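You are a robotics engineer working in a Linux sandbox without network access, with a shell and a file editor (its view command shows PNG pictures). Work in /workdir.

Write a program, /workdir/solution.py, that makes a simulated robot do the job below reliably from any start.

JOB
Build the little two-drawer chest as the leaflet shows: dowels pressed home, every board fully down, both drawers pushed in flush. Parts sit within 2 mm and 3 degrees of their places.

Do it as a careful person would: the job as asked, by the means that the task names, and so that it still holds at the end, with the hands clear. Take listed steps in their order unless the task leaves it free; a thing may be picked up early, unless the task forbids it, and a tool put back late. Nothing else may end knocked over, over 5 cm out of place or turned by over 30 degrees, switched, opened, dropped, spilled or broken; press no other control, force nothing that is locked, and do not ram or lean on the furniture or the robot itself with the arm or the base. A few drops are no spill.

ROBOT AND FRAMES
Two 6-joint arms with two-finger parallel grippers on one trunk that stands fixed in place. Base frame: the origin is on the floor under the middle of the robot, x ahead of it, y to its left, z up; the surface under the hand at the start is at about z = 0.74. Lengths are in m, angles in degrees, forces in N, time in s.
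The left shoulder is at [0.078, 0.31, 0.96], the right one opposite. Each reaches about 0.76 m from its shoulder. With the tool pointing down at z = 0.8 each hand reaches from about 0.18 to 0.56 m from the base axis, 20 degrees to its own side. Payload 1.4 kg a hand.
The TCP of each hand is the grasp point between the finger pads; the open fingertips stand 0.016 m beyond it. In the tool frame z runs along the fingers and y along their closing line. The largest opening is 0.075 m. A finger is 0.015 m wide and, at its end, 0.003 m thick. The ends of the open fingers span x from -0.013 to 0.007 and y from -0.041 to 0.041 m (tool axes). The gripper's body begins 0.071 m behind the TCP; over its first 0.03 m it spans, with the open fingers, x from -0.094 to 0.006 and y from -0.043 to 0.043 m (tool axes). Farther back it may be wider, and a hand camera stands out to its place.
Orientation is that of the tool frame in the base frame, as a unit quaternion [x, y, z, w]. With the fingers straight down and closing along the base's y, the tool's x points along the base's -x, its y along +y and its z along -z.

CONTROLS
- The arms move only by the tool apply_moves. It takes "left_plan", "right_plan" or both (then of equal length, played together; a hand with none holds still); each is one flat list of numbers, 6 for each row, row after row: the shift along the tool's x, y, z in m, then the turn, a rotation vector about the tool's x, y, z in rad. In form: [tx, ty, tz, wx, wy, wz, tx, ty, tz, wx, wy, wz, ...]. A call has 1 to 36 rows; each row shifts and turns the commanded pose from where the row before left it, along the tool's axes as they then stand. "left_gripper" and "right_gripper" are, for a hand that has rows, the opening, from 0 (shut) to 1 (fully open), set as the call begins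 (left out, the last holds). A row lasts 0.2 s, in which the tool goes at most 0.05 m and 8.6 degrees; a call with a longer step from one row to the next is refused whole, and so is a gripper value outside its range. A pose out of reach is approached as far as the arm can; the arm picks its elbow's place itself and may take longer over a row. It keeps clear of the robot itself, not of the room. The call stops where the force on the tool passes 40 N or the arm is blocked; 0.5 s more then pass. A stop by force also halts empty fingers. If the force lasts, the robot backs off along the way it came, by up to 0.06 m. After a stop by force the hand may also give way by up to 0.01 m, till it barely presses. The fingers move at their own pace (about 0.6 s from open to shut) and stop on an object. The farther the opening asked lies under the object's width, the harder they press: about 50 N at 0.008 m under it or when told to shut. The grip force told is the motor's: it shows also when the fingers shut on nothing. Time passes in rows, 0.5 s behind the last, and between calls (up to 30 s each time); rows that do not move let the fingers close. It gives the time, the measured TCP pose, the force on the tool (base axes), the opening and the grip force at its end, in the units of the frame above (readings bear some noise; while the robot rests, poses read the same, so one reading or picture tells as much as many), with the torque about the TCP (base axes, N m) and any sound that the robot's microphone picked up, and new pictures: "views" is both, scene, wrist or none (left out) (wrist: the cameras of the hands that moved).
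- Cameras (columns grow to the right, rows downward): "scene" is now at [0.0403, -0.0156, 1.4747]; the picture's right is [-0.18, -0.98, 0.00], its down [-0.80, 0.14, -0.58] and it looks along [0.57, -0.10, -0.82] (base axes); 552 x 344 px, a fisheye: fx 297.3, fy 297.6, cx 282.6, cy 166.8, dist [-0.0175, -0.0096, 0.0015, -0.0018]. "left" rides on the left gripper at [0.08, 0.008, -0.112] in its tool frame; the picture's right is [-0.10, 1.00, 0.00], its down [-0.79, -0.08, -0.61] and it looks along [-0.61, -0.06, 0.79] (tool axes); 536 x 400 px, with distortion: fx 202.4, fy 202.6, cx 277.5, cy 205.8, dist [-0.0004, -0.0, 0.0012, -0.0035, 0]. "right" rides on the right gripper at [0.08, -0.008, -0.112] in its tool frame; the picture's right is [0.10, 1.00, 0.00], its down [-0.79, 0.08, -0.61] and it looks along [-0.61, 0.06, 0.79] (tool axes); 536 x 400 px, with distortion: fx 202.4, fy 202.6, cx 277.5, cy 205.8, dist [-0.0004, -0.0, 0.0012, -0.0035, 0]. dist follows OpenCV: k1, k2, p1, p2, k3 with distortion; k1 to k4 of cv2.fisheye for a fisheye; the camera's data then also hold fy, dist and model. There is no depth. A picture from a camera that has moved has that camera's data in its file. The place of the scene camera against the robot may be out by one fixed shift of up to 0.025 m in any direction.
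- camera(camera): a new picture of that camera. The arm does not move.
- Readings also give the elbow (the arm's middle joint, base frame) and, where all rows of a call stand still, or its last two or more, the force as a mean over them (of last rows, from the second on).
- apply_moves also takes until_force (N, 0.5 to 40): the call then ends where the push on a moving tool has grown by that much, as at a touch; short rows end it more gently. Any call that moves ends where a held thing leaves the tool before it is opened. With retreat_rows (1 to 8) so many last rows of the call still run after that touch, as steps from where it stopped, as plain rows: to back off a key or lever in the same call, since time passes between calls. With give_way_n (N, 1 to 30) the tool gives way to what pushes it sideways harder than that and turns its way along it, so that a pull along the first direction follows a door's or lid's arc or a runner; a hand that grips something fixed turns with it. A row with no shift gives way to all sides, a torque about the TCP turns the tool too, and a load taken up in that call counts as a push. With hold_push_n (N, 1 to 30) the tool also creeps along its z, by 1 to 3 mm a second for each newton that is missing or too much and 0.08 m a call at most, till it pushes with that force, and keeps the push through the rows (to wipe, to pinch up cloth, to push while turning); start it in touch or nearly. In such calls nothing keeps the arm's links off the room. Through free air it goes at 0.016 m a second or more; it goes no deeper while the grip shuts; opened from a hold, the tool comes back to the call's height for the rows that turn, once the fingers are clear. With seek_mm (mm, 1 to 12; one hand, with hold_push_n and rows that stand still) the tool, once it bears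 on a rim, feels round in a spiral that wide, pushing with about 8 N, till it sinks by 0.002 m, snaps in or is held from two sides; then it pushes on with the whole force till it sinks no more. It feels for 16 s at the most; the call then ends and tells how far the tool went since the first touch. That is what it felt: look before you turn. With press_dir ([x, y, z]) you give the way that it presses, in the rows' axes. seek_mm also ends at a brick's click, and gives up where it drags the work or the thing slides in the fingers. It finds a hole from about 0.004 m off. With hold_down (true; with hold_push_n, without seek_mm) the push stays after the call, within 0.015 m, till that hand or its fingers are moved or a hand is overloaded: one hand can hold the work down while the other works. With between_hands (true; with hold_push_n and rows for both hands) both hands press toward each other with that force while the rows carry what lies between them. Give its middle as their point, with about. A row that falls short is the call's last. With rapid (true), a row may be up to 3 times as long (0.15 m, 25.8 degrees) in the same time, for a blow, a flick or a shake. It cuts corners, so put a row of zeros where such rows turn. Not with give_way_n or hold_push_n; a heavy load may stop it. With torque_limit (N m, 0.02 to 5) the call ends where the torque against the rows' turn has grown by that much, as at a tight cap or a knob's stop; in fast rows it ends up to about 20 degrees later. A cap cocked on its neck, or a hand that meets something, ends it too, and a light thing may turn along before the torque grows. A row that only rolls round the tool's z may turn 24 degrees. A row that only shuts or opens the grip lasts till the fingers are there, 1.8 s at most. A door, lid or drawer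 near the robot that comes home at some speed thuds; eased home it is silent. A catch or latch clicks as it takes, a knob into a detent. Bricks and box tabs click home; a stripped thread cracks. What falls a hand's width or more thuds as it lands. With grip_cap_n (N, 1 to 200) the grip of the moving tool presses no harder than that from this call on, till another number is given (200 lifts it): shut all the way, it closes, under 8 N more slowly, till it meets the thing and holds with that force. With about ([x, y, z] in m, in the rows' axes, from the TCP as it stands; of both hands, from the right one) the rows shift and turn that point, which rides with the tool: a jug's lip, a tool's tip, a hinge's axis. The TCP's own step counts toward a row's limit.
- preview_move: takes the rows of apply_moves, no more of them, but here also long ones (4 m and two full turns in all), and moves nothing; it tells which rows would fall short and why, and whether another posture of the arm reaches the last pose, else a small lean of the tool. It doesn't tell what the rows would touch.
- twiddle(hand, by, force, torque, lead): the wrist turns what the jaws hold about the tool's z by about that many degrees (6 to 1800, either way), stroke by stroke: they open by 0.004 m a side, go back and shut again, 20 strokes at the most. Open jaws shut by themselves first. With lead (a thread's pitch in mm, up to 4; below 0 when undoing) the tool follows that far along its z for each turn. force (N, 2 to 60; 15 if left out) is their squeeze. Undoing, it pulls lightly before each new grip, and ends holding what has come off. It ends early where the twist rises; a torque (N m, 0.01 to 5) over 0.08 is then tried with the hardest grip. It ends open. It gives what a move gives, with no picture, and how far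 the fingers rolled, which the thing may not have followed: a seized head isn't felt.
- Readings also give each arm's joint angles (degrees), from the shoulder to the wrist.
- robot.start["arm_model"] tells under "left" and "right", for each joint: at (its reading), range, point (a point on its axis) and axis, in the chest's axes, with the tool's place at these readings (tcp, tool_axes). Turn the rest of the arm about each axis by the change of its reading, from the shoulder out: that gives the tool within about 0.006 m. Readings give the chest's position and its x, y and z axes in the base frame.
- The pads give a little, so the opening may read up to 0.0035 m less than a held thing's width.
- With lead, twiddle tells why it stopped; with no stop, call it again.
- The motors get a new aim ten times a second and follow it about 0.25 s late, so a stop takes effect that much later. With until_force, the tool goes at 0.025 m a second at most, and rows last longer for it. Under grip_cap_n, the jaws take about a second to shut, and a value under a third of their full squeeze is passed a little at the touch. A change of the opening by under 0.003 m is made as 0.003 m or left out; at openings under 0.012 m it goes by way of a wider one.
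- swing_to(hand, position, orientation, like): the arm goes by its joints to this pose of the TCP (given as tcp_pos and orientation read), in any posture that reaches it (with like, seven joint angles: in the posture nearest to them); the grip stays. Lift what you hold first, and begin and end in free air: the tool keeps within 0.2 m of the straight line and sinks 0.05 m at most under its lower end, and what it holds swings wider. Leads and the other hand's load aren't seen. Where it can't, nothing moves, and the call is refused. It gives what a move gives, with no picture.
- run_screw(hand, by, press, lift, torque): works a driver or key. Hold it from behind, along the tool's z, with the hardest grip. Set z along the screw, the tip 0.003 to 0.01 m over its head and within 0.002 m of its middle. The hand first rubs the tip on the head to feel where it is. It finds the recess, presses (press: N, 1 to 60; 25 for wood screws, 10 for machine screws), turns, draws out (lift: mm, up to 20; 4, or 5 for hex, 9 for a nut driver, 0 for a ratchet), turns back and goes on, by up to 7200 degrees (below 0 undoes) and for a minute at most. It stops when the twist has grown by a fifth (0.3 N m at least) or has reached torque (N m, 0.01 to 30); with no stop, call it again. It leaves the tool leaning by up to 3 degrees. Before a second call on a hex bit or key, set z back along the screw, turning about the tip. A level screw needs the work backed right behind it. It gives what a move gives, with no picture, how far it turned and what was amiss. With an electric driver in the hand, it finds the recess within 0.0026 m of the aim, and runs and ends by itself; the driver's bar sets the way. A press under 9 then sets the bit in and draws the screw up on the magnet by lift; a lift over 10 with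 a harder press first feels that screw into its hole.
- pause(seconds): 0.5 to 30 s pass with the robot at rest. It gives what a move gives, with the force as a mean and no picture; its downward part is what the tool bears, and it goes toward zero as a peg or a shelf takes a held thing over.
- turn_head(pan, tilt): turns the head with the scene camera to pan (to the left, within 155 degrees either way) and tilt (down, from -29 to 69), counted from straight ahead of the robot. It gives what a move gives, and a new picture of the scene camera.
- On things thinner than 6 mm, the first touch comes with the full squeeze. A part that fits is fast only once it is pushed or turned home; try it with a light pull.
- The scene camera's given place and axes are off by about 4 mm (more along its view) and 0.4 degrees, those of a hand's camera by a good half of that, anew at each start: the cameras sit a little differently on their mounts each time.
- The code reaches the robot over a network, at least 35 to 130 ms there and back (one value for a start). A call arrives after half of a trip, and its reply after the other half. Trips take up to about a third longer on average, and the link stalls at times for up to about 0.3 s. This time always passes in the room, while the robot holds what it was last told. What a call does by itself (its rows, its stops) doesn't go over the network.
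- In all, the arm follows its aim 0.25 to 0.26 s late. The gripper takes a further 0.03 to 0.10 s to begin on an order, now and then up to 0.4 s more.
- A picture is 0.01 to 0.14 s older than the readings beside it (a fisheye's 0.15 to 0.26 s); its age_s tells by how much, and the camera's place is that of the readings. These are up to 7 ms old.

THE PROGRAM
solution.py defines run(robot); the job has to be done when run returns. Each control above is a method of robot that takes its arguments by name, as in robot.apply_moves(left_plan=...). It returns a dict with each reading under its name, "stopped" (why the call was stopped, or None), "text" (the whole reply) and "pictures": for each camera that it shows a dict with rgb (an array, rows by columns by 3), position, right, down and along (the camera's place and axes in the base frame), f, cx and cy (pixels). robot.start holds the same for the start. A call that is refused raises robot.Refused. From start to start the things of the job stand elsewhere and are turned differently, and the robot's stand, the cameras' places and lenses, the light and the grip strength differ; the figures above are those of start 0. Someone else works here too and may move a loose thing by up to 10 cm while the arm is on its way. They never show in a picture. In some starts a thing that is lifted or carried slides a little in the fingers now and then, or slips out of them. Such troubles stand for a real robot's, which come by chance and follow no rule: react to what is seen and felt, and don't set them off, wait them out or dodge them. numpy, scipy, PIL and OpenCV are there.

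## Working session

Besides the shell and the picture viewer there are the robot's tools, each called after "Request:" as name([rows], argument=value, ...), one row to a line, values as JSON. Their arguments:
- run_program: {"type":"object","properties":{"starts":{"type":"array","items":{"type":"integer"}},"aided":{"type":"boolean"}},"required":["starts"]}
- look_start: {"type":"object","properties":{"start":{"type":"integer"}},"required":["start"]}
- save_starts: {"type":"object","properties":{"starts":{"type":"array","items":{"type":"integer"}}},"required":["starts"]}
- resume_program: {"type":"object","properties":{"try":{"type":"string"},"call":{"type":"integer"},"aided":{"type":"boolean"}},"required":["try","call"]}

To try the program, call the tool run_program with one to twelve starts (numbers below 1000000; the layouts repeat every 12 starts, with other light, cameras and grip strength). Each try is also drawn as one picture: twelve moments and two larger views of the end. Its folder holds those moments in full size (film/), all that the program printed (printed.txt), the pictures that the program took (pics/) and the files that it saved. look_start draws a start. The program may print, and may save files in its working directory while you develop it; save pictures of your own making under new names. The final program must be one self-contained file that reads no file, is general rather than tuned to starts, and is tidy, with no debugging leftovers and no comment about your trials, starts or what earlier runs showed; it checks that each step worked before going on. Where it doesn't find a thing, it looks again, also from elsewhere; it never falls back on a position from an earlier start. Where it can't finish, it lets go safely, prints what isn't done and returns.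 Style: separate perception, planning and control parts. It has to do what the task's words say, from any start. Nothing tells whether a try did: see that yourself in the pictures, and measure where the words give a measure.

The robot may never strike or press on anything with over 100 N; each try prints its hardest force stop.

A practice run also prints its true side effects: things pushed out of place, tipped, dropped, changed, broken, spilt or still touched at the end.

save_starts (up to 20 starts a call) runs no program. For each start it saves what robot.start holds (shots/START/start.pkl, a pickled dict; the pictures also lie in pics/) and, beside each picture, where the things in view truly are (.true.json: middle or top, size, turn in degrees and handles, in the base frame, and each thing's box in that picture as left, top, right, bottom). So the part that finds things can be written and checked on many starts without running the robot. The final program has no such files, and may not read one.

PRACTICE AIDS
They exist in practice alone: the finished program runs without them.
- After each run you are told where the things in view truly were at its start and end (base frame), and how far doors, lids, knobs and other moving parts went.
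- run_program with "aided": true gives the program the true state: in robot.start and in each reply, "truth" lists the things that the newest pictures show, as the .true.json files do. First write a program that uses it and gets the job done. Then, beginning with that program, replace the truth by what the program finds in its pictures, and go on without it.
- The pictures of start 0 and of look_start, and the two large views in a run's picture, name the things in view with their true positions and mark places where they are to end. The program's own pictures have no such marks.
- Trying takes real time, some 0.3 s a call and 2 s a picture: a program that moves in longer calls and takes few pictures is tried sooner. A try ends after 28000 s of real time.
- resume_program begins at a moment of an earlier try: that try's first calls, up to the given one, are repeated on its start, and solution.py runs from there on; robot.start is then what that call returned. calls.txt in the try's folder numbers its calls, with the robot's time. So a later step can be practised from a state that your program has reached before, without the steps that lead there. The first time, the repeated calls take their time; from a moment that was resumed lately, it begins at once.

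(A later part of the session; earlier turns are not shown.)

Request:
run_program(starts=[1008,1009,1010,1011,1013,1014,1015,1016,1018,1019], aided=true)

```text
start 1008: the program ran to its end; ended at 390 s after 190 calls; force stops 0; side effects: none; picture: runs/045_start1008/film.png
truly, at the start (base frame, m): chest plinth middle [0.62, 0.015, 0.757], turned -90.0 degrees; chest side middle [0.535, 0.294, 0.791], turned -90.0 degrees; chest partition middle [0.528, 0.2, 0.791], turned -90.0 degrees; chest side middle [0.535, 0.247, 0.791], turned -90.0 degrees; hardboard back middle [0.535, 0.337, 0.786], turned 0.0 degrees; chest top middle [0.435, 0.015, 0.794], turned -90.0 degrees; trinket drawer middle [0.451, -0.265, 0.785], turned -90.0 degrees; trinket drawer middle [0.623, -0.265, 0.785], turned -90.0 degrees; fluted dowel middle [0.46, -0.189, 0.753], turned 73.0 degrees; fluted dowel middle [0.534, -0.136, 0.753], turned 57.0 degrees; blue work board middle [0.535, 0.015, 0.757], turned -90.0 degrees; folded teal t-shirt middle [0.56, -0.483, 0.771], turned -89.0 degrees; folded teal t-shirt middle [0.569, -0.478, 0.75], turned -91.0 degrees
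truly, at the end (base frame, m): chest plinth middle [0.446, 0.013, 0.757], turned -90.0 degrees; chest side middle [0.247, -0.048, 0.831], turned -135.0 degrees; chest partition middle [0.438, 0.013, 0.808], turned -91.0 degrees; chest side middle [0.443, -0.113, 0.808], turned -91.0 degrees; hardboard back middle [0.364, 0.336, 0.786], turned -1.0 degrees; chest top middle [0.261, 0.015, 0.794], turned -91.0 degrees; trinket drawer middle [0.274, -0.266, 0.785], turned -90.0 degrees; trinket drawer middle [0.446, -0.267, 0.785], turned -90.0 degrees; fluted dowel middle [0.334, -0.141, 0.753], turned 87.0 degrees; fluted dowel middle [0.284, -0.187, 0.753], turned 73.0 degrees; fluted dowel middle [0.737, -0.125, 0.744], turned 5.0 degrees; fluted dowel middle [0.361, -0.131, 0.753], turned 57.0 degrees; blue work board middle [0.361, 0.014, 0.757], turned -90.0 degrees; purple t-shirt middle [0.579, 0.558, 0.773], its own corners (two of the hem, then the upper outer ends) [[0.601, 0.501, 0.741], [0.554, 0.551, 0.741], [0.589, 0.663, 0.744], [0.615, 0.586, 0.741]], the middle of its top edge [0.609, 0.57, 0.802], 18% lying open
STANDS left side ([-114.0, -62.0, 82.0], -45.0, 0)
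trial 190 390; calls 190 t 389.6 cpu 34

start 1009: the program ran to its end; ended at 277 s after 136 calls; force stops 0; side effects: none; picture: runs/045_start1009/film.png
truly, at the start (base frame, m): chest plinth middle [0.585, 0.1, 0.757], turned -90.0 degrees; chest side middle [0.5, 0.379, 0.791], turned -90.0 degrees; chest partition middle [0.494, 0.285, 0.791], turned -90.0 degrees; chest side middle [0.5, 0.332, 0.791], turned -90.0 degrees; hardboard back middle [0.5, 0.422, 0.786], turned 0.0 degrees; chest top middle [0.4, 0.1, 0.794], turned -90.0 degrees; trinket drawer middle [0.415, -0.18, 0.785], turned -90.0 degrees; trinket drawer middle [0.56, -0.184, 0.785], turned 174.0 degrees; fluted dowel middle [0.445, -0.107, 0.753], turned 38.0 degrees; fluted dowel middle [0.377, -0.053, 0.753], turned 71.0 degrees; fluted dowel middle [0.698, 0.02, 0.744], turned 135.0 degrees; fluted dowel middle [0.385, -0.107, 0.753], turned -83.0 degrees; blue work board middle [0.5, 0.1, 0.757], turned -90.0 degrees; folded teal t-shirt middle [0.51, -0.433, 0.771], turned -89.0 degrees; folded teal t-shirt middle [0.518, -0.428, 0.75], turned -91.0 degrees
truly, at the end (base frame, m): chest plinth middle [0.435, 0.1, 0.757], turned -90.0 degrees; chest partition middle [0.245, 0.044, 0.831], turned 150.0 degrees; hardboard back middle [0.35, 0.422, 0.786], turned 0.0 degrees; chest top middle [0.251, 0.099, 0.794], turned -90.0 degrees; trinket drawer middle [0.267, -0.181, 0.785], turned -90.0 degrees; trinket drawer middle [0.412, -0.184, 0.785], turned 174.0 degrees; fluted dowel middle [0.297, -0.107, 0.753], turned 39.0 degrees; fluted dowel middle [0.347, 0.019, 0.753], turned 7.0 degrees; fluted dowel middle [0.698, 0.02, 0.744], turned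 135.0 degrees; fluted dowel middle [0.237, -0.112, 0.753], turned -81.0 degrees; fluted dowel middle [0.352, 0.068, 0.753], turned 81.0 degrees; blue work board middle [0.35, 0.1, 0.757], turned -90.0 degrees; folded teal t-shirt middle [0.51, -0.433, 0.771], turned -89.0 degrees; folded teal t-shirt middle [0.518, -0.428, 0.75], turned -91.0 degrees
STANDS partition ([-105.0, -56.0, 82.0], 240.0, 0)
trial 136 277; calls 136 t 276.6 cpu 28

start 1010: the program ran to its end; ended at 257 s after 131 calls; force stops 0; side effects: none; picture: runs/045_start1010/film.png
truly, at the start (base frame, m): chest plinth middle [0.585, 0.2, 0.757], turned -90.0 degrees; chest side middle [0.5, 0.479, 0.791], turned -90.0 degrees; chest partition middle [0.493, 0.385, 0.791], turned -90.0 degrees; chest side middle [0.5, 0.432, 0.791], turned -90.0 degrees; hardboard back middle [0.5, 0.522, 0.786], turned 0.0 degrees; chest top middle [0.4, 0.2, 0.794], turned -90.0 degrees; trinket drawer middle [0.394, -0.1, 0.785], turned -7.0 degrees; trinket drawer middle [0.587, -0.08, 0.785], turned -90.0 degrees; fluted dowel middle [0.48, 0.022, 0.767], turned -76.0 degrees; fluted dowel middle [0.437, -0.002, 0.753], turned 68.0 degrees; fluted dowel middle [0.58, 0.053, 0.753], turned 52.0 degrees; folded teal t-shirt middle [0.51, -0.333, 0.771], turned -89.0 degrees; folded teal t-shirt middle [0.518, -0.328, 0.75], turned -91.0 degrees; blue work board middle [0.5, 0.2, 0.757], turned -90.0 degrees
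truly, at the end (base frame, m): chest plinth middle [0.433, 0.202, 0.757], turned -90.0 degrees; chest partition middle [0.237, 0.149, 0.831], turned 165.0 degrees; hardboard back middle [0.345, 0.523, 0.786], turned 0.0 degrees; chest top middle [0.247, 0.2, 0.794], turned -90.0 degrees; trinket drawer middle [0.246, -0.1, 0.785], turned -6.0 degrees; trinket drawer middle [0.439, -0.078, 0.785], turned -89.0 degrees; fluted dowel middle [0.329, 0.023, 0.767], turned -76.0 degrees; fluted dowel middle [0.337, 0.154, 0.753], turned 71.0 degrees; fluted dowel middle [0.287, -0.002, 0.753], turned 68.0 degrees; fluted dowel middle [0.428, 0.054, 0.753], turned 53.0 degrees; fluted dowel middle [0.69, -0.043, 0.744], turned -18.0 degrees; fluted dowel middle [0.692, 0.024, 0.744], turned -9.0 degrees; blue work board middle [0.348, 0.201, 0.757], turned -90.0 degrees; folded teal t-shirt middle [0.51, -0.333, 0.771], turned -89.0 degrees; folded teal t-shirt middle [0.518, -0.328, 0.75], turned -91.0 degrees
STANDS partition ([-111.0, -52.0, 82.0], 255.0, 0)
trial 131 257; calls 131 t 257.0 cpu 26

start 1011: the program ran to its end; ended at 372 s after 190 calls; force stops 0; side effects: none; picture: runs/045_start1011/film.png
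truly, at the start (base frame, m): chest plinth middle [0.6, 0.04, 0.757], turned -90.0 degrees; chest side middle [0.516, 0.32, 0.791], turned -90.0 degrees; chest partition middle [0.509, 0.226, 0.791], turned -90.0 degrees; chest side middle [0.516, 0.273, 0.791], turned -90.0 degrees; hardboard back middle [0.516, 0.363, 0.786], turned 0.0 degrees; chest top middle [0.415, 0.041, 0.794], turned -90.0 degrees; trinket drawer middle [0.447, -0.275, 0.785], turned -92.0 degrees; trinket drawer middle [0.601, -0.24, 0.785], turned -90.0 degrees; fluted dowel middle [0.508, -0.168, 0.753], turned -148.0 degrees; fluted dowel middle [0.691, -0.105, 0.753], turned 167.0 degrees; fluted dowel middle [0.648, -0.139, 0.753], turned 43.0 degrees; fluted dowel middle [0.457, -0.179, 0.753], turned -43.0 degrees; fluted dowel middle [0.396, -0.113, 0.753], turned 98.0 degrees; purple t-shirt middle [0.529, 0.557, 0.773], its own corners (two of the hem, then the upper outer ends) [[0.551, 0.501, 0.741], [0.504, 0.551, 0.741], [0.54, 0.663, 0.744], [0.565, 0.585, 0.741]], the middle of its top edge [0.559, 0.57, 0.802], 18% lying open; folded teal t-shirt middle [0.51, -0.483, 0.771], turned -89.0 degrees; blue work board middle [0.515, 0.041, 0.757], turned -90.0 degrees
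truly, at the end (base frame, m): chest plinth middle [0.441, 0.04, 0.757], turned -90.0 degrees; chest side middle [0.247, -0.019, 0.831], turned -135.0 degrees; chest partition middle [0.433, 0.04, 0.808], turned -90.0 degrees; chest side middle [0.442, -0.087, 0.808], turned -90.0 degrees; hardboard back middle [0.357, 0.362, 0.786], turned 0.0 degrees; chest top middle [0.257, 0.04, 0.794], turned -90.0 degrees; trinket drawer middle [0.291, -0.276, 0.785], turned -91.0 degrees; trinket drawer middle [0.444, -0.24, 0.785], turned -90.0 degrees; fluted dowel middle [0.239, -0.115, 0.753], turned -82.0 degrees; fluted dowel middle [0.363, 0.017, 0.753], turned 7.0 degrees; blue work board middle [0.356, 0.04, 0.757], turned -90.0 degrees; purple t-shirt middle [0.529, 0.557, 0.773], its own corners (two of the hem, then the upper outer ends) [[0.551, 0.501, 0.741], [0.504, 0.551, 0.741], [0.54, 0.663, 0.744], [0.565, 0.585, 0.741]], the middle of its top edge [0.559, 0.57, 0.802], 18% lying open
STANDS left side ([-109.0, -59.0, 82.0], -45.0, 0)
trial 190 372; calls 190 t 372.3 cpu 34

start 1013: the program ran to its end; ended at 307 s after 159 calls; force stops 0; side effects: none; picture: runs/045_start1013/film.png
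truly, at the start (base frame, m): chest plinth middle [0.597, 0.155, 0.757], turned -91.0 degrees; chest side middle [0.518, 0.436, 0.791], turned -91.0 degrees; chest partition middle [0.509, 0.342, 0.791], turned -91.0 degrees; chest side middle [0.517, 0.389, 0.791], turned -91.0 degrees; hardboard back middle [0.519, 0.479, 0.786], turned -1.0 degrees; chest top middle [0.412, 0.159, 0.794], turned -91.0 degrees; trinket drawer middle [0.421, -0.121, 0.785], turned -91.0 degrees; trinket drawer middle [0.613, -0.173, 0.785], turned -96.0 degrees; fluted dowel middle [0.408, -0.019, 0.767], turned -91.0 degrees; fluted dowel middle [0.487, -0.048, 0.753], turned 76.0 degrees; fluted dowel middle [0.585, -0.044, 0.753], turned 76.0 degrees; fluted dowel middle [0.497, 0.025, 0.753], turned 10.0 degrees; folded teal t-shirt middle [0.51, -0.383, 0.771], turned -89.0 degrees; blue work board middle [0.512, 0.157, 0.757], turned -91.0 degrees; folded teal t-shirt middle [0.518, -0.378, 0.75], turned -91.0 degrees
truly, at the end (base frame, m): chest plinth middle [0.444, 0.153, 0.757], turned -92.0 degrees; chest partition middle [0.438, 0.152, 0.808], turned -92.0 degrees; chest side middle [0.245, 0.101, 0.831], turned 163.0 degrees; hardboard back middle [0.37, 0.478, 0.786], turned -2.0 degrees; chest top middle [0.26, 0.159, 0.794], turned -92.0 degrees; trinket drawer middle [0.266, -0.122, 0.785], turned -92.0 degrees; trinket drawer middle [0.459, -0.175, 0.785], turned -97.0 degrees; fluted dowel middle [0.332, -0.048, 0.753], turned 76.0 degrees; fluted dowel middle [0.43, -0.047, 0.753], turned 75.0 degrees; fluted dowel middle [0.345, 0.024, 0.753], turned 9.0 degrees; fluted dowel middle [0.683, 0.003, 0.744], turned -9.0 degrees; fluted dowel middle [0.346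, 0.071, 0.753], turned -1.0 degrees; blue work board middle [0.359, 0.156, 0.757], turned -92.0 degrees; folded teal t-shirt middle [0.51, -0.383, 0.771], turned -89.0 degrees; folded teal t-shirt middle [0.518, -0.378, 0.75], turned -91.0 degrees
STANDS right side ([-112.0, -58.9, 82.0], 255.0, 0)
trial 159 307; calls 159 t 306.9 cpu 28

start 1014: the program ran to its end; ended at 354 s after 164 calls; force stops 0; side effects: none; picture: runs/045_start1014/film.png
truly, at the start (base frame, m): chest plinth middle [0.588, -0.048, 0.757], turned -92.0 degrees; chest side middle [0.512, 0.234, 0.791], turned -92.0 degrees; chest partition middle [0.503, 0.14, 0.791], turned -92.0 degrees; chest side middle [0.511, 0.187, 0.791], turned -92.0 degrees; hardboard back middle [0.514, 0.277, 0.786], turned -2.0 degrees; chest top middle [0.403, -0.041, 0.794], turned -92.0 degrees; trinket drawer middle [0.401, -0.335, 0.785], turned -156.0 degrees; trinket drawer middle [0.58, -0.328, 0.785], turned -92.0 degrees; fluted dowel middle [0.42, -0.194, 0.753], turned 112.0 degrees; fluted dowel middle [0.537, -0.196, 0.753], turned 50.0 degrees; fluted dowel middle [0.682, -0.267, 0.75], turned -33.0 degrees; purple t-shirt middle [0.529, 0.457, 0.773], its own corners (two of the hem, then the upper outer ends) [[0.551, 0.401, 0.741], [0.504, 0.451, 0.741], [0.54, 0.563, 0.744], [0.565, 0.485, 0.741]], the middle of its top edge [0.559, 0.47, 0.802], 18% lying open; blue work board middle [0.503, -0.045, 0.757], turned -92.0 degrees
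truly, at the end (base frame, m): chest plinth middle [0.443, -0.048, 0.757], turned -92.0 degrees; chest side middle [0.366, 0.233, 0.791], turned -92.0 degrees; chest partition middle [0.437, -0.048, 0.808], turned -92.0 degrees; chest side middle [0.246, -0.105, 0.831], turned 134.0 degrees; hardboard back middle [0.367, 0.276, 0.786], turned -2.0 degrees; chest top middle [0.259, -0.044, 0.794], turned -92.0 degrees; trinket drawer middle [0.26, -0.337, 0.785], turned -155.0 degrees; trinket drawer middle [0.438, -0.328, 0.785], turned -91.0 degrees; fluted dowel middle [0.278, -0.198, 0.753], turned -68.0 degrees; fluted dowel middle [0.355, -0.07, 0.753], turned -50.0 degrees; fluted dowel middle [0.396, -0.195, 0.753], turned 51.0 degrees; fluted dowel middle [0.679, -0.257, 0.744], turned 69.0 degrees; fluted dowel middle [0.528, -0.107, 0.753], turned -115.0 degrees; blue work board middle [0.358, -0.046, 0.757], turned -92.0 degrees; purple t-shirt middle [0.529, 0.457, 0.773], its own corners (two of the hem, then the upper outer ends) [[0.551, 0.401, 0.741], [0.504, 0.451, 0.741], [0.54, 0.563, 0.744], [0.565, 0.485, 0.741]], the middle of its top edge [0.559, 0.47, 0.802], 18% lying open
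STANDS right side ([-109.9, -62.9, 82.0], 226.0, 0)
trial 164 354; calls 164 t 353.5 cpu 32

start 1015: the program ran to its end; ended at 346 s after 173 calls; force stops 0; side effects: none; picture: runs/045_start1015/film.png
truly, at the start (base frame, m): chest plinth middle [0.571, 0.168, 0.757], turned -89.0 degrees; chest side middle [0.482, 0.446, 0.791], turned -89.0 degrees; chest partition middle [0.477, 0.352, 0.791], turned -89.0 degrees; chest side middle [0.483, 0.399, 0.791], turned -89.0 degrees; hardboard back middle [0.482, 0.489, 0.786], turned 1.0 degrees; chest top middle [0.386, 0.166, 0.794], turned -89.0 degrees; trinket drawer middle [0.404, -0.114, 0.785], turned -89.0 degrees; trinket drawer middle [0.607, -0.119, 0.785], turned -146.0 degrees; fluted dowel middle [0.395, -0.045, 0.753], turned 62.0 degrees; fluted dowel middle [0.483, 0.054, 0.753], turned 76.0 degrees; fluted dowel middle [0.436, 0.008, 0.753], turned -91.0 degrees; fluted dowel middle [0.678, 0.117, 0.744], turned 14.0 degrees; fluted dowel middle [0.416, -0.034, 0.753], turned 76.0 degrees; folded teal t-shirt middle [0.51, -0.383, 0.771], turned -89.0 degrees; folded teal t-shirt middle [0.518, -0.378, 0.75], turned -91.0 degrees; blue work board middle [0.486, 0.167, 0.757], turned -89.0 degrees
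truly, at the end (base frame, m): chest plinth middle [0.452, 0.166, 0.757], turned -90.0 degrees; chest side middle [0.365, 0.445, 0.791], turned -90.0 degrees; chest partition middle [0.253, 0.11, 0.831], turned -135.0 degrees; chest side middle [0.369, 0.397, 0.791], turned -90.0 degrees; hardboard back middle [0.365, 0.488, 0.786], turned 0.0 degrees; chest top middle [0.267, 0.165, 0.794], turned -90.0 degrees; trinket drawer middle [0.285, -0.115, 0.785], turned -89.0 degrees; trinket drawer middle [0.489, -0.121, 0.785], turned -146.0 degrees; fluted dowel middle [0.277, -0.044, 0.753], turned 61.0 degrees; fluted dowel middle [0.542, -0.007, 0.753], turned -95.0 degrees; fluted dowel middle [0.678, 0.117, 0.744], turned 14.0 degrees; blue work board middle [0.367, 0.166, 0.757], turned -90.0 degrees; purple t-shirt middle [0.529, 0.658, 0.773], its own corners (two of the hem, then the upper outer ends) [[0.551, 0.601, 0.741], [0.504, 0.651, 0.741], [0.539, 0.763, 0.744], [0.565, 0.686, 0.741]], the middle of its top edge [0.559, 0.67, 0.802], 18% lying open
STANDS partition ([-114.0, -56.0, 82.0], -45.0, 0)
trial 173 346; calls 173 t 346.4 cpu 28

start 1016: the program ran to its end; ended at 1128 s after 402 calls; force stops 0; side effects: none; picture: runs/045_start1016/film.png
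truly, at the start (base frame, m): chest plinth middle [0.6, -0.011, 0.757], turned -91.0 degrees; chest side middle [0.521, 0.269, 0.791], turned -91.0 degrees; chest partition middle [0.512, 0.175, 0.791], turned -91.0 degrees; chest side middle [0.52, 0.222, 0.791], turned -91.0 degrees; hardboard back middle [0.521, 0.312, 0.786], turned -1.0 degrees; chest top middle [0.415, -0.008, 0.794], turned -91.0 degrees; trinket drawer middle [0.425, -0.288, 0.785], turned -91.0 degrees; trinket drawer middle [0.568, -0.29, 0.785], turned 178.0 degrees; fluted dowel middle [0.504, -0.115, 0.753], turned 95.0 degrees; fluted dowel middle [0.651, -0.227, 0.753], turned 147.0 degrees; purple t-shirt middle [0.529, 0.508, 0.773], its own corners (two of the hem, then the upper outer ends) [[0.551, 0.451, 0.741], [0.504, 0.501, 0.741], [0.539, 0.613, 0.744], [0.565, 0.536, 0.741]], the middle of its top edge [0.559, 0.52, 0.802], 18% lying open; folded teal t-shirt middle [0.51, -0.533, 0.771], turned -89.0 degrees; folded teal t-shirt middle [0.519, -0.528, 0.75], turned -91.0 degrees
truly, at the end (base frame, m): chest plinth middle [0.432, -0.01, 0.757], turned -91.0 degrees; chest side middle [0.236, 0.264, 0.756], turned 151.0 degrees; chest partition middle [0.425, -0.01, 0.808], turned -91.0 degrees; chest side middle [0.428, -0.137, 0.808], turned -91.0 degrees; hardboard back middle [0.354, 0.317, 0.786], turned -1.0 degrees; chest top middle [0.248, -0.007, 0.794], turned -91.0 degrees; trinket drawer middle [0.259, -0.287, 0.785], turned -91.0 degrees; trinket drawer middle [0.402, -0.289, 0.785], turned 178.0 degrees; fluted dowel middle [0.465, -0.16, 0.753], turned 59.0 degrees; folded teal t-shirt middle [0.51, -0.533, 0.771], turned -89.0 degrees; purple t-shirt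 middle [0.529, 0.508, 0.773], its own corners (two of the hem, then the upper outer ends) [[0.551, 0.451, 0.741], [0.504, 0.501, 0.741], [0.539, 0.613, 0.744], [0.565, 0.536, 0.741]], the middle of its top edge [0.559, 0.52, 0.802], 18% lying open; folded teal t-shirt middle [0.519, -0.528, 0.75], turned -91.0 degrees
Trying again: no hand can get at the fallen left side
Trying again: no hand can get at the fallen left side
Trying again: no hand can get at the fallen left side
Trying again: no hand can get at the fallen left side
Trying again: no hand can get at the fallen left side
Trying again: no hand can get at the fallen left side
Trying again: no hand can get at the fallen left side
Trying again: no hand can get at the fallen left side
FAILED <function trial at 0x7f71e6d5e480>                  ~~~~~~~~~~^^^^^^
  File "solution.py", line 2954, in shove
    raise Trouble(f'no hand can get at the fallen {part.name}')
<run_path>.Trouble: no hand can get at the fallen left side

calls 402 t 1127.5 cpu 174

start 1018: the program ran to its end; ended at 583 s after 263 calls; force stops 0; side effects: none; picture: runs/045_start1018/film.png
truly, at the start (base frame, m): chest plinth middle [0.585, -0.05, 0.757], turned -90.0 degrees; chest side middle [0.5, 0.229, 0.791], turned -90.0 degrees; chest partition middle [0.493, 0.135, 0.791], turned -90.0 degrees; chest side middle [0.5, 0.182, 0.791], turned -90.0 degrees; hardboard back middle [0.5, 0.272, 0.786], turned 0.0 degrees; chest top middle [0.4, -0.05, 0.794], turned -90.0 degrees; trinket drawer middle [0.397, -0.354, 0.785], turned -157.0 degrees; trinket drawer middle [0.687, -0.346, 0.785], turned -104.0 degrees; fluted dowel middle [0.416, -0.201, 0.753], turned -71.0 degrees; fluted dowel middle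 [0.44, -0.228, 0.767], turned -90.0 degrees; fluted dowel middle [0.498, -0.277, 0.753], turned -57.0 degrees; fluted dowel middle [0.557, -0.292, 0.753], turned -79.0 degrees; fluted dowel middle [0.707, -0.133, 0.744], turned -21.0 degrees; blue work board middle [0.5, -0.05, 0.757], turned -90.0 degrees; folded teal t-shirt middle [0.51, -0.583, 0.771], turned -89.0 degrees; folded teal t-shirt middle [0.518, -0.578, 0.75], turned -91.0 degrees
truly, at the end (base frame, m): chest plinth middle [0.451, -0.05, 0.757], turned -90.0 degrees; chest side middle [0.257, -0.109, 0.831], turned 135.0 degrees; chest partition middle [0.443, -0.05, 0.808], turned -90.0 degrees; chest side middle [0.451, -0.175, 0.808], turned -90.0 degrees; hardboard back middle [0.366, 0.276, 0.786], turned 0.0 degrees; chest top middle [0.266, -0.05, 0.794], turned -90.0 degrees; trinket drawer middle [0.288, -0.318, 0.785], turned -156.0 degrees; trinket drawer middle [0.568, -0.343, 0.784], turned -108.0 degrees; fluted dowel middle [0.284, -0.204, 0.753], turned -71.0 degrees; fluted dowel middle [0.306, -0.228, 0.767], turned -90.0 degrees; fluted dowel middle [0.366, -0.28, 0.753], turned -57.0 degrees; fluted dowel middle [0.424, -0.293, 0.753], turned -79.0 degrees; fluted dowel middle [0.707, -0.133, 0.744], turned -21.0 degrees; blue work board middle [0.366, -0.05, 0.757], turned -90.0 degrees; purple t-shirt middle [0.529, 0.457, 0.773], its own corners (two of the hem, then the upper outer ends) [[0.551, 0.401, 0.741], [0.504, 0.451, 0.741], [0.54, 0.563, 0.744], [0.565, 0.485, 0.741]], the middle of its top edge [0.559, 0.47, 0.802], 18% lying open
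Trying again: the left hand finds no free way
Trying again: the left hand finds no free way
Trying again: the left hand finds no free way
Trying again: the left hand finds no free way
Trying again: the left hand finds no free way
Trying again: the left hand finds no free way
Trying again: the left hand finds no free way
STANDS left side ([-109.0, -59.0, 82.0], 225.0, 0)
trial 263 583; calls 263 t 583.2 cpu 62

start 1019: the program ran to its end; ended at 671 s after 291 calls; force stops 0; side effects: dc back is still touched; picture: runs/045_start1019/film.png
truly, at the start (base frame, m): chest plinth middle [0.635, -0.05, 0.757], turned -90.0 degrees; chest side middle [0.55, 0.229, 0.791], turned -90.0 degrees; chest partition middle [0.543, 0.135, 0.791], turned -90.0 degrees; chest side middle [0.55, 0.182, 0.791], turned -90.0 degrees; hardboard back middle [0.55, 0.272, 0.786], turned 0.0 degrees; chest top middle [0.45, -0.05, 0.794], turned -90.0 degrees; trinket drawer middle [0.424, -0.352, 0.785], turned -138.0 degrees; trinket drawer middle [0.642, -0.362, 0.785], turned -101.0 degrees; fluted dowel middle [0.703, -0.229, 0.753], turned -54.0 degrees; fluted dowel middle [0.45, -0.205, 0.753], turned 82.0 degrees; fluted dowel middle [0.743, -0.127, 0.744], turned 2.0 degrees; purple t-shirt middle [0.579, 0.457, 0.773], its own corners (two of the hem, then the upper outer ends) [[0.601, 0.401, 0.741], [0.554, 0.451, 0.741], [0.59, 0.563, 0.744], [0.615, 0.485, 0.741]], the middle of its top edge [0.609, 0.47, 0.802], 18% lying open; folded teal t-shirt middle [0.56, -0.583, 0.771], turned -89.0 degrees; folded teal t-shirt middle [0.568, -0.578, 0.75], turned -91.0 degrees
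truly, at the end (base frame, m): chest plinth middle [0.462, -0.052, 0.757], turned -90.0 degrees; chest side middle [0.356, 0.269, 0.769], turned 72.0 degrees; chest partition middle [0.453, -0.05, 0.808], turned -90.0 degrees; chest side middle [0.461, -0.179, 0.808], turned -90.0 degrees; hardboard back middle [0.304, 0.53, 0.912], turned 20.0 degrees; chest top middle [0.277, -0.051, 0.794], turned -90.0 degrees; trinket drawer middle [0.251, -0.353, 0.785], turned -138.0 degrees; trinket drawer middle [0.468, -0.364, 0.785], turned -101.0 degrees; fluted dowel middle [0.379, -0.256, 0.753], turned 56.0 degrees; fluted dowel middle [0.532, -0.235, 0.753], turned -54.0 degrees; fluted dowel middle [0.743, -0.127, 0.744], turned 2.0 degrees; fluted dowel middle [0.384, -0.201, 0.753], turned 70.0 degrees; folded teal t-shirt middle [0.56, -0.583, 0.771], turned -89.0 degrees; purple t-shirt middle [0.579, 0.457, 0.773], its own corners (two of the hem, then the upper outer ends) [[0.601, 0.401, 0.741], [0.554, 0.451, 0.741], [0.59, 0.563, 0.744], [0.615, 0.485, 0.741]], the middle of its top edge [0.609, 0.47, 0.802], 18% lying open; folded teal t-shirt middle [0.568, -0.578, 0.75], turned -91.0 degrees
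Trying again: the back is nowhere to be seen
Trying again: the back is nowhere to be seen
Trying again: the back is nowhere to be seen
Trying again: the back is nowhere to be seen
Trying again: the back is nowhere to be seen
Trying again: the back is nowhere to be seen
Trying again: the back is nowhere to be seen
Trying again: the back is nowhere to be seen
FAILED <function trial at 0x7f5a63566480> n.py", line 3518, in g
    r=f(self,*a,**k)
  File "solution.py", line 2251, in relocate
    raise Trouble(f'the {part.name} is nowhere to be seen')
<run_path>.Trouble: the back is nowhere to be seen

calls 291 t 670.9 cpu 72
```

```bash
cd /workdir; ls; wc -l src/*.py; ls runs 2>/dev/null | tail -5; cat dev/lg.sh; cat dev/y8.py
```

```text
__pycache__
dev
pics
runs
shots
solution.py
src
start0
tmp
   118 src/a_geometry.py
   181 src/b_kit.py
   150 src/c_arm.py
   395 src/d_vision.py
    97 src/e_calibration.py
   288 src/f_search.py
   209 src/g_grips.py
   514 src/h_planner.py
   235 src/i_control.py
   227 src/j_survey.py
   184 src/k_board.py
   292 src/l_dowels.py
   255 src/m_carcass.py
   154 src/n_drawers.py
   131 src/z_job.py
    20 src/zz_run.py
  3450 total
045_start1014
045_start1015
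045_start1016
045_start1018
045_start1019
#!/bin/bash
# usage: lg.sh RUN from to [regex] [width]
awk -v a=$2 -v b=$3 '{n=substr($1,2)+0} /^\[/ && n>=a && n<=b' /workdir/runs/$1/log.txt | grep -E "${4:-.}" | sed -E "s/np.float64//g;s/ unseen \[\]//;s/, /,/g;s/\.0([],])/\1/g;s/; the commanded pose is now the measured one//g;s/the (left|right) tool went since the first touch/went/;s/,'stopped in row [0-9]+ \((left|right) hand\)': '[^']*'//;s/it sank and bears again,or is held from two sides/SANK/;s/stopped in row/row/;s/^\[([0-9]+) [0-9]+s\]/\1/" | cut -c1-${5:-190}
def seed_of(robot): return int(abs(robot.start['pictures']['scene']['f'])*1e4)%100000+int(robot.start['pictures']['left']['rgb'].sum())%1000
def trial(job):
    rng=np.random.default_rng(seed_of(P.robot)); job.draw_board_near(CARCASS_DISTANCE)
    part=drop(job,rng,int(rng.integers(3))); keep(job,'dropped'); right(job,part)
def right(job,part):
    job.persist(lambda:part.fallen and job.carcass.stand(part),lambda:not(part.fallen or part.lost or part.hand),8,24)
    say('== stands',desc(part,part.pose),true_of(part)); print('STANDS',part.name,true_of(part))
def run(robot): stages(robot,[trial])
```

```bash
cd /workdir; cat src/m_carcass.py
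```

```text
# ======================================================================================
# The job: partition, sides, back and top
# ======================================================================================

# Places on the chest are given in its frame.
BACK_PLACES = [pose((0.057, 0, PLINTH_TOP * MM), rot_z(turn * DEG)) for turn in (-90, 90)]
TOP_PLACE = pose((0, 0, (PLINTH_TOP + 75) * MM))
BACK_FEET = np.array([[-0.1245, 0, 0], [0.1245, 0, 0]])
SEATED = spread(0.5, 0.5, 2, 0.6, 1, 0.25)
FAR_SIDE = {'left': -1, 'right': 1}
# Where each board can be pressed down, in its own frame.
UPRIGHT_SPOTS = [(x, 0, 0.075) for x in (-0.02, 0.008)]
BACK_SPOTS = [(x, 0, 0.073) for x in (-0.07, 0.07)]
TOP_SPOTS = [(-0.006, y, 0.015) for y in (-0.11, 0, 0.11)]


def slanted(place, hand, slide=-8.5, far=(5, 4), near=(7, 17)):
    """A pose of the back at the top of the grooves; unless told otherwise, the one from which a hand feeds it in.

    In millimetres: how far it has slid toward the end that is far from the hand, and how far
    the foot of each end is behind its groove and above the sides.
    """
    side = FAR_SIDE[hand]
    (x, z), (twist, tip) = np.add(far, near) / 2, side * np.subtract(far, near) / 249
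    return pose(place[:3, 3] + np.array([x, side * slide, 75 + z]) * MM, rot_z(-twist) @ rot_x(tip) @ place[:3, :3])


class Righting:
    """Sets a fallen upright on its foot again."""

    def __init__(self, bench):
        self.bench, self.rig, self.plan = bench, bench.rig, bench.plan

    def advance(self, part, stages):
        """Does the next thing toward the upright standing on one of some stages."""
        if part.hand:
            return self.put_down(part, stages)
        choice = self.plan.salvage(part)
        try:
            return self.pick_up(part, choice) if choice else self.shove(part)
        finally:
            part.lost = not part.hand

    def pick_up(self, part, choice):
        hand, way = choice.hand, -(part.pose @ choice.tool)[:3, 2]
        self.rig.go(hand, shifted(part.pose @ choice.tool, 0.06 * way), choice.opening)
        self.rig.look(hand)
        for gap in (0.035, 0.015):
            self.bench.line_up(hand, lambda: part.pose @ choice.tool, gap, way=way)
        self.rig.glide(hand, part.pose @ choice.tool, 0.004)
        self.rig.settle(hand, part.pose @ choice.tool, within=0.001, tries=2, way=0 * UP)
        self.rig.look(hand)
        width = self.bench.grip(hand, 0.008, 0.015, 0.02, 0.025)
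        part.hand, part.grip = hand, inverse(drawn_in(inverse(part.pose) @ self.rig.tool(hand), width))
        self.bench.lift(part)
        self.bench.check_hold(part, spread(3, 3, 3, 5, 5, 5))

    def shove(self, part):
        """Pushes on one end, but not against anything that holds it back."""
        stroke = self.plan.shove(part)
        if not stroke:
            raise Trouble(f'no hand can get at the fallen {part.name}')
        hand, way = stroke.hand, unit((stroke.end - stroke.tool)[:3, 3])
        self.rig.go(hand, raised(stroke.tool, 0.04), 0.0)
        self.bench.line_up(hand, lambda: stroke.tool, 0.015, within=0.0015)
        for tool in np.linspace(stroke.tool, stroke.end, 6):
            self.rig.glide(hand, tool, 0.005)
            if (tool - self.rig.tool(hand))[:3, 3] @ way > 0.008:
                break
        self.rig.relax(hand)
        self.rig.glide(hand, shifted(self.rig.tool(hand), 0.04 * UP - 0.01 * way))
        part.pose = shifted(part.pose, (tool - stroke.tool)[:3, 3])

    def put_down(self, part, stages):
        """Stands the held upright on a stage; if the hand cannot turn it so far, the other one takes it first."""
        tools = [(stage @ inverse(part.grip), 0) for stage in self.plan.vacant(part, stages)]
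        choice = self.plan.choose(part.hand, Grips(0.03, tools), [np.eye(4)])
        if choice.score > -2.5:
            self.bench.set_down(part, choice.tool @ part.grip)
        else:
            self.bench.pass_on(part, *self.plan.second_grip(part))


class Carcass:
    """Puts up the boards of the chest."""

    def __init__(self, bench):
        self.bench, self.survey, self.rig, self.world, self.plan = bench, bench.survey, bench.rig, bench.world, bench.plan
        self.chest, self.onward, self.righting = self.world.chest, None, Righting(bench)

    def stand(self, upright):
        """Stands the partition or a side on its two dowels."""
        place = pose(np.array([0, UPRIGHTS[upright.name][2], PLINTH_TOP]) * MM)
        stages = [self.world.top.pose @ pose((-0.01, y, 0.015), rot_z(turn * DEG))
                  for y in (-0.06, -0.03, 0, 0.03, 0.06) for turn in range(-135, 136, 15)]
        if upright.fallen:
            return self.righting.advance(upright, stages)
        if not upright.hand and not upright.base:
            self.bench.fetch(upright, UPRIGHT_GRIPS, [self.chest.pose @ raised(place, 0.012)], stages=stages)
        if upright.hand:
            self.mount(upright, place, 0.019)
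        return self.approve(upright, place, UPRIGHT_SPOTS)

    def fit_back(self):
        """Slides the back down the grooves of the sides."""
        back = self.world.back
        if not back.hand and not back.base:
            self.take_back(back)
        if back.hand and self.onward and back.hand != self.onward.hand:
            self.bench.pass_on(back, self.onward, self.plan.rendezvous(back, self.onward))
        if back.hand:
            self.thread(back, max(BACK_PLACES, key=lambda place: self.plan.ease(
                back.hand, self.back_way(place, back.hand) @ inverse(back.grip), 0.01).sum()))
        self.approve(back, max(BACK_PLACES, key=lambda place: place[:3, 0] @ back.pose[:3, 0]), BACK_SPOTS, 0.07)

    def back_way(self, place, hand):
        return self.chest.pose @ np.array([raised(slanted(place, hand), -0.012), place])

    def take_back(self, back):
        """Takes up the back with the hand that is to fit it, or with the other one, which is to pass it on."""
        direct = best_of([self.plan.choose(hand, BACK_GRIPS, [back.pose, *self.back_way(place, hand)], [back])
                          for place in BACK_PLACES for hand in HANDS])
        first, last = self.plan.relay('left', back, BACK_GRIPS, self.back_way(BACK_PLACES[0], 'right'))
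        if last and first.score / 3 + last.score - 0.5 > direct.score:
            self.onward = last
            self.bench.take(back, first)
        elif direct:
            self.onward = None
            self.bench.take(back, direct)
        else:
            raise Trouble('no hand can bring the back to its place')

    def lower(self, part, place, height, step):
        """Aims a held part at a height over its place, and tells how much higher it has stayed."""
        self.rig.glide(part.hand, self.chest.pose @ raised(place, height) @ inverse(part.grip), step)
        return part.pose[2, 3] - place[2, 3] - height

    def thread(self, back, place):
        """Feeds the held back into the grooves and lowers it; if that fails, lifts it out again."""
        hand = back.hand
        self.bench.bring(back, self.chest.pose @ raised(slanted(place, hand), 0.012))
        self.survey.watch(back, [self.chest.pose @ place])
        try:
            self.feed_in(back, place)
            for height in (0.045, 0.025, 0.008):
                if self.lower(back, place, height, 0.004) > 0.006:
                    break
            self.rig.press(hand, 8)
        except Trouble:
            self.rig.relax(hand)
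            self.bench.lift(back)
            raise
        self.leave(back, place, 0.075)

    def feed_in(self, back, place):
        """Sweeps the back's far end along its side until it slips into the groove, then the near end over the other one."""
        hand, side = back.hand, FAR_SIDE[back.hand]
        near, far = sorted(BACK_FEET, key=lambda foot: side * apply(place, foot)[1])

        def sweep(offsets, foot, force=(0, 0, 0), step=0.003):
            self.rig.glide(hand, self.chest.pose @ slanted(place, hand, *offsets) @ inverse(back.grip), step,
                           force=self.chest.pose[:3, :3] @ force, point=apply(back.grip, foot))
            return side * apply(inverse(self.chest.pose), back.pose[:3, 3])[1]

        self.bench.hover(back, self.chest, slanted(place, hand), far, within=0.001)
        sweep((-8.5, (5, -9), (7, 4)), far)
        sweep((-3, (5, -9), (7, 4)), far, (0, side * 0.7, 0))
        if not any(sweep((slide, (-2, -9), (7, 4)), far, (-1, 0, 0), 0.001) > -0.0022 for slide in (-2, -2, -2)):
            raise Trouble('the back has not found the first groove')
        self.rig.relax(hand)
        sweep((0.5, (0, -10), (5, 4)), near)
        sweep((1, (0, -14), (5, -1.5)), near, (0, side * 0.7, 0))
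        for behind in (-3, -3, 3):
            sweep((0.5, (0, -15), (behind, -2)), near, (0.4 * behind, 0, 0), 0.001)
            sweep((0, (0, -16), (0, -5)), near)
            if apply(back.pose, near)[2] < place[2, 3] + 0.0715:
                break
        self.rig.relax(hand)
        self.lower(back, place, 0.06, 0.003)
        self.chest.stir(1)
        self.bench.check_hold(back)
        if apply(back.pose, BACK_FEET)[:, 2].max() > place[2, 3] + 0.07:
            raise Trouble('the back has not found its grooves')

    def cap(self):
        """Puts the top on the six pins."""
        top = self.world.top
        if not top.hand and not top.base:
            self.bench.fetch(top, TOP_GRIPS, [self.chest.pose @ raised(TOP_PLACE, height) for height in (0.012, 0)])
        if top.hand:
            self.mount(top, TOP_PLACE, 0.0097)
        self.approve(top, TOP_PLACE, TOP_SPOTS)

    def mount(self, part, place, pegs):
        """Lowers a held board onto pegs that stand out so far, and presses it down."""
        hand = part.hand
        self.bench.bring(part, self.chest.pose @ raised(place, pegs + 0.02))
        self.survey.watch(part, [self.chest.pose @ place])
        for _ in range(3):
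            self.bench.hover(part, self.chest, raised(place, pegs + 0.0025))
            self.lower(part, place, pegs - 0.005, 0.002)
            self.rub(part, place, pegs - 0.0042)
            if self.lower(part, place, pegs - 0.0085, 0.002) < 0.004:
                self.rig.press(hand, 12)
                return self.leave(part, place, pegs)
            self.rig.relax(hand)
            self.rig.rise(hand, 0.008)
            self.chest.stir(0.7)
            self.bench.check_hold(part)
        raise Trouble(f'the {part.name} has not found its pegs')

    def rub(self, part, place, sunk):
        """Moves a board that rests on its pegs round a small circle until it has sunk to a height; this rights pegs that lean."""
        for turn in np.arange(0, 481, 60) * DEG:
            height = (part.pose - self.chest.pose @ place)[2, 3]
            if height < sunk:
                break
            self.lower(part, shifted(place, 0.0025 * rot_z(turn)[:, 0]), height - 0.0002, 0.002)

    def leave(self, part, place, guided):
        """Lets go of a board that is guided over so long a way to its place, and looks at it."""
        hand = part.hand
        self.rig.relax(hand)
        self.rig.release(hand, self.rig.arms[hand].width + 0.012)
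        part.base, part.pose = self.chest, self.chest.pose @ raised(place, np.clip(part.pose[2, 3] - place[2, 3], 0, guided))
        part.doubt(SEATED)
        self.rig.rise(hand, 0.04)
        self.rig.look(hand)

    def misfit(self, part, place):
        """Measures how far a mounted board is from being fully down; infinite if it is beside its place."""
        if not any(self.survey.inspect(part) for _ in range(3)):
            part.base, part.lost = None, True
            raise Trouble(f'the {part.name} does not show on the chest')
        corners = part.shell(1.0)
        off = apply(inverse(self.chest.pose) @ part.pose, corners) - apply(place, corners)
        return off[:, 2].max() if np.abs(off[:, :2]).max() < 0.004 else np.inf

    def approve(self, part, place, spots, guided=0.007):
        """Counts a mounted board as part of the chest once it is fully down, and presses on it where it is high.

        If that does not help, it is to be taken up again.
        """
        for attempt in range(6):
            misfit = self.misfit(part, place)
            if misfit < 0.0016:
                return self.chest.join(part, place)
            if attempt in (1, 2, 3) and misfit < guided:
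                self.bench.push_down(max(apply(part.pose, spots), key=lambda spot: spot[2]), 25)
                part.pose = self.chest.pose @ place
                part.doubt(SEATED)
        part.base = None
        raise Trouble(f'the {part.name} is not fully down')
```

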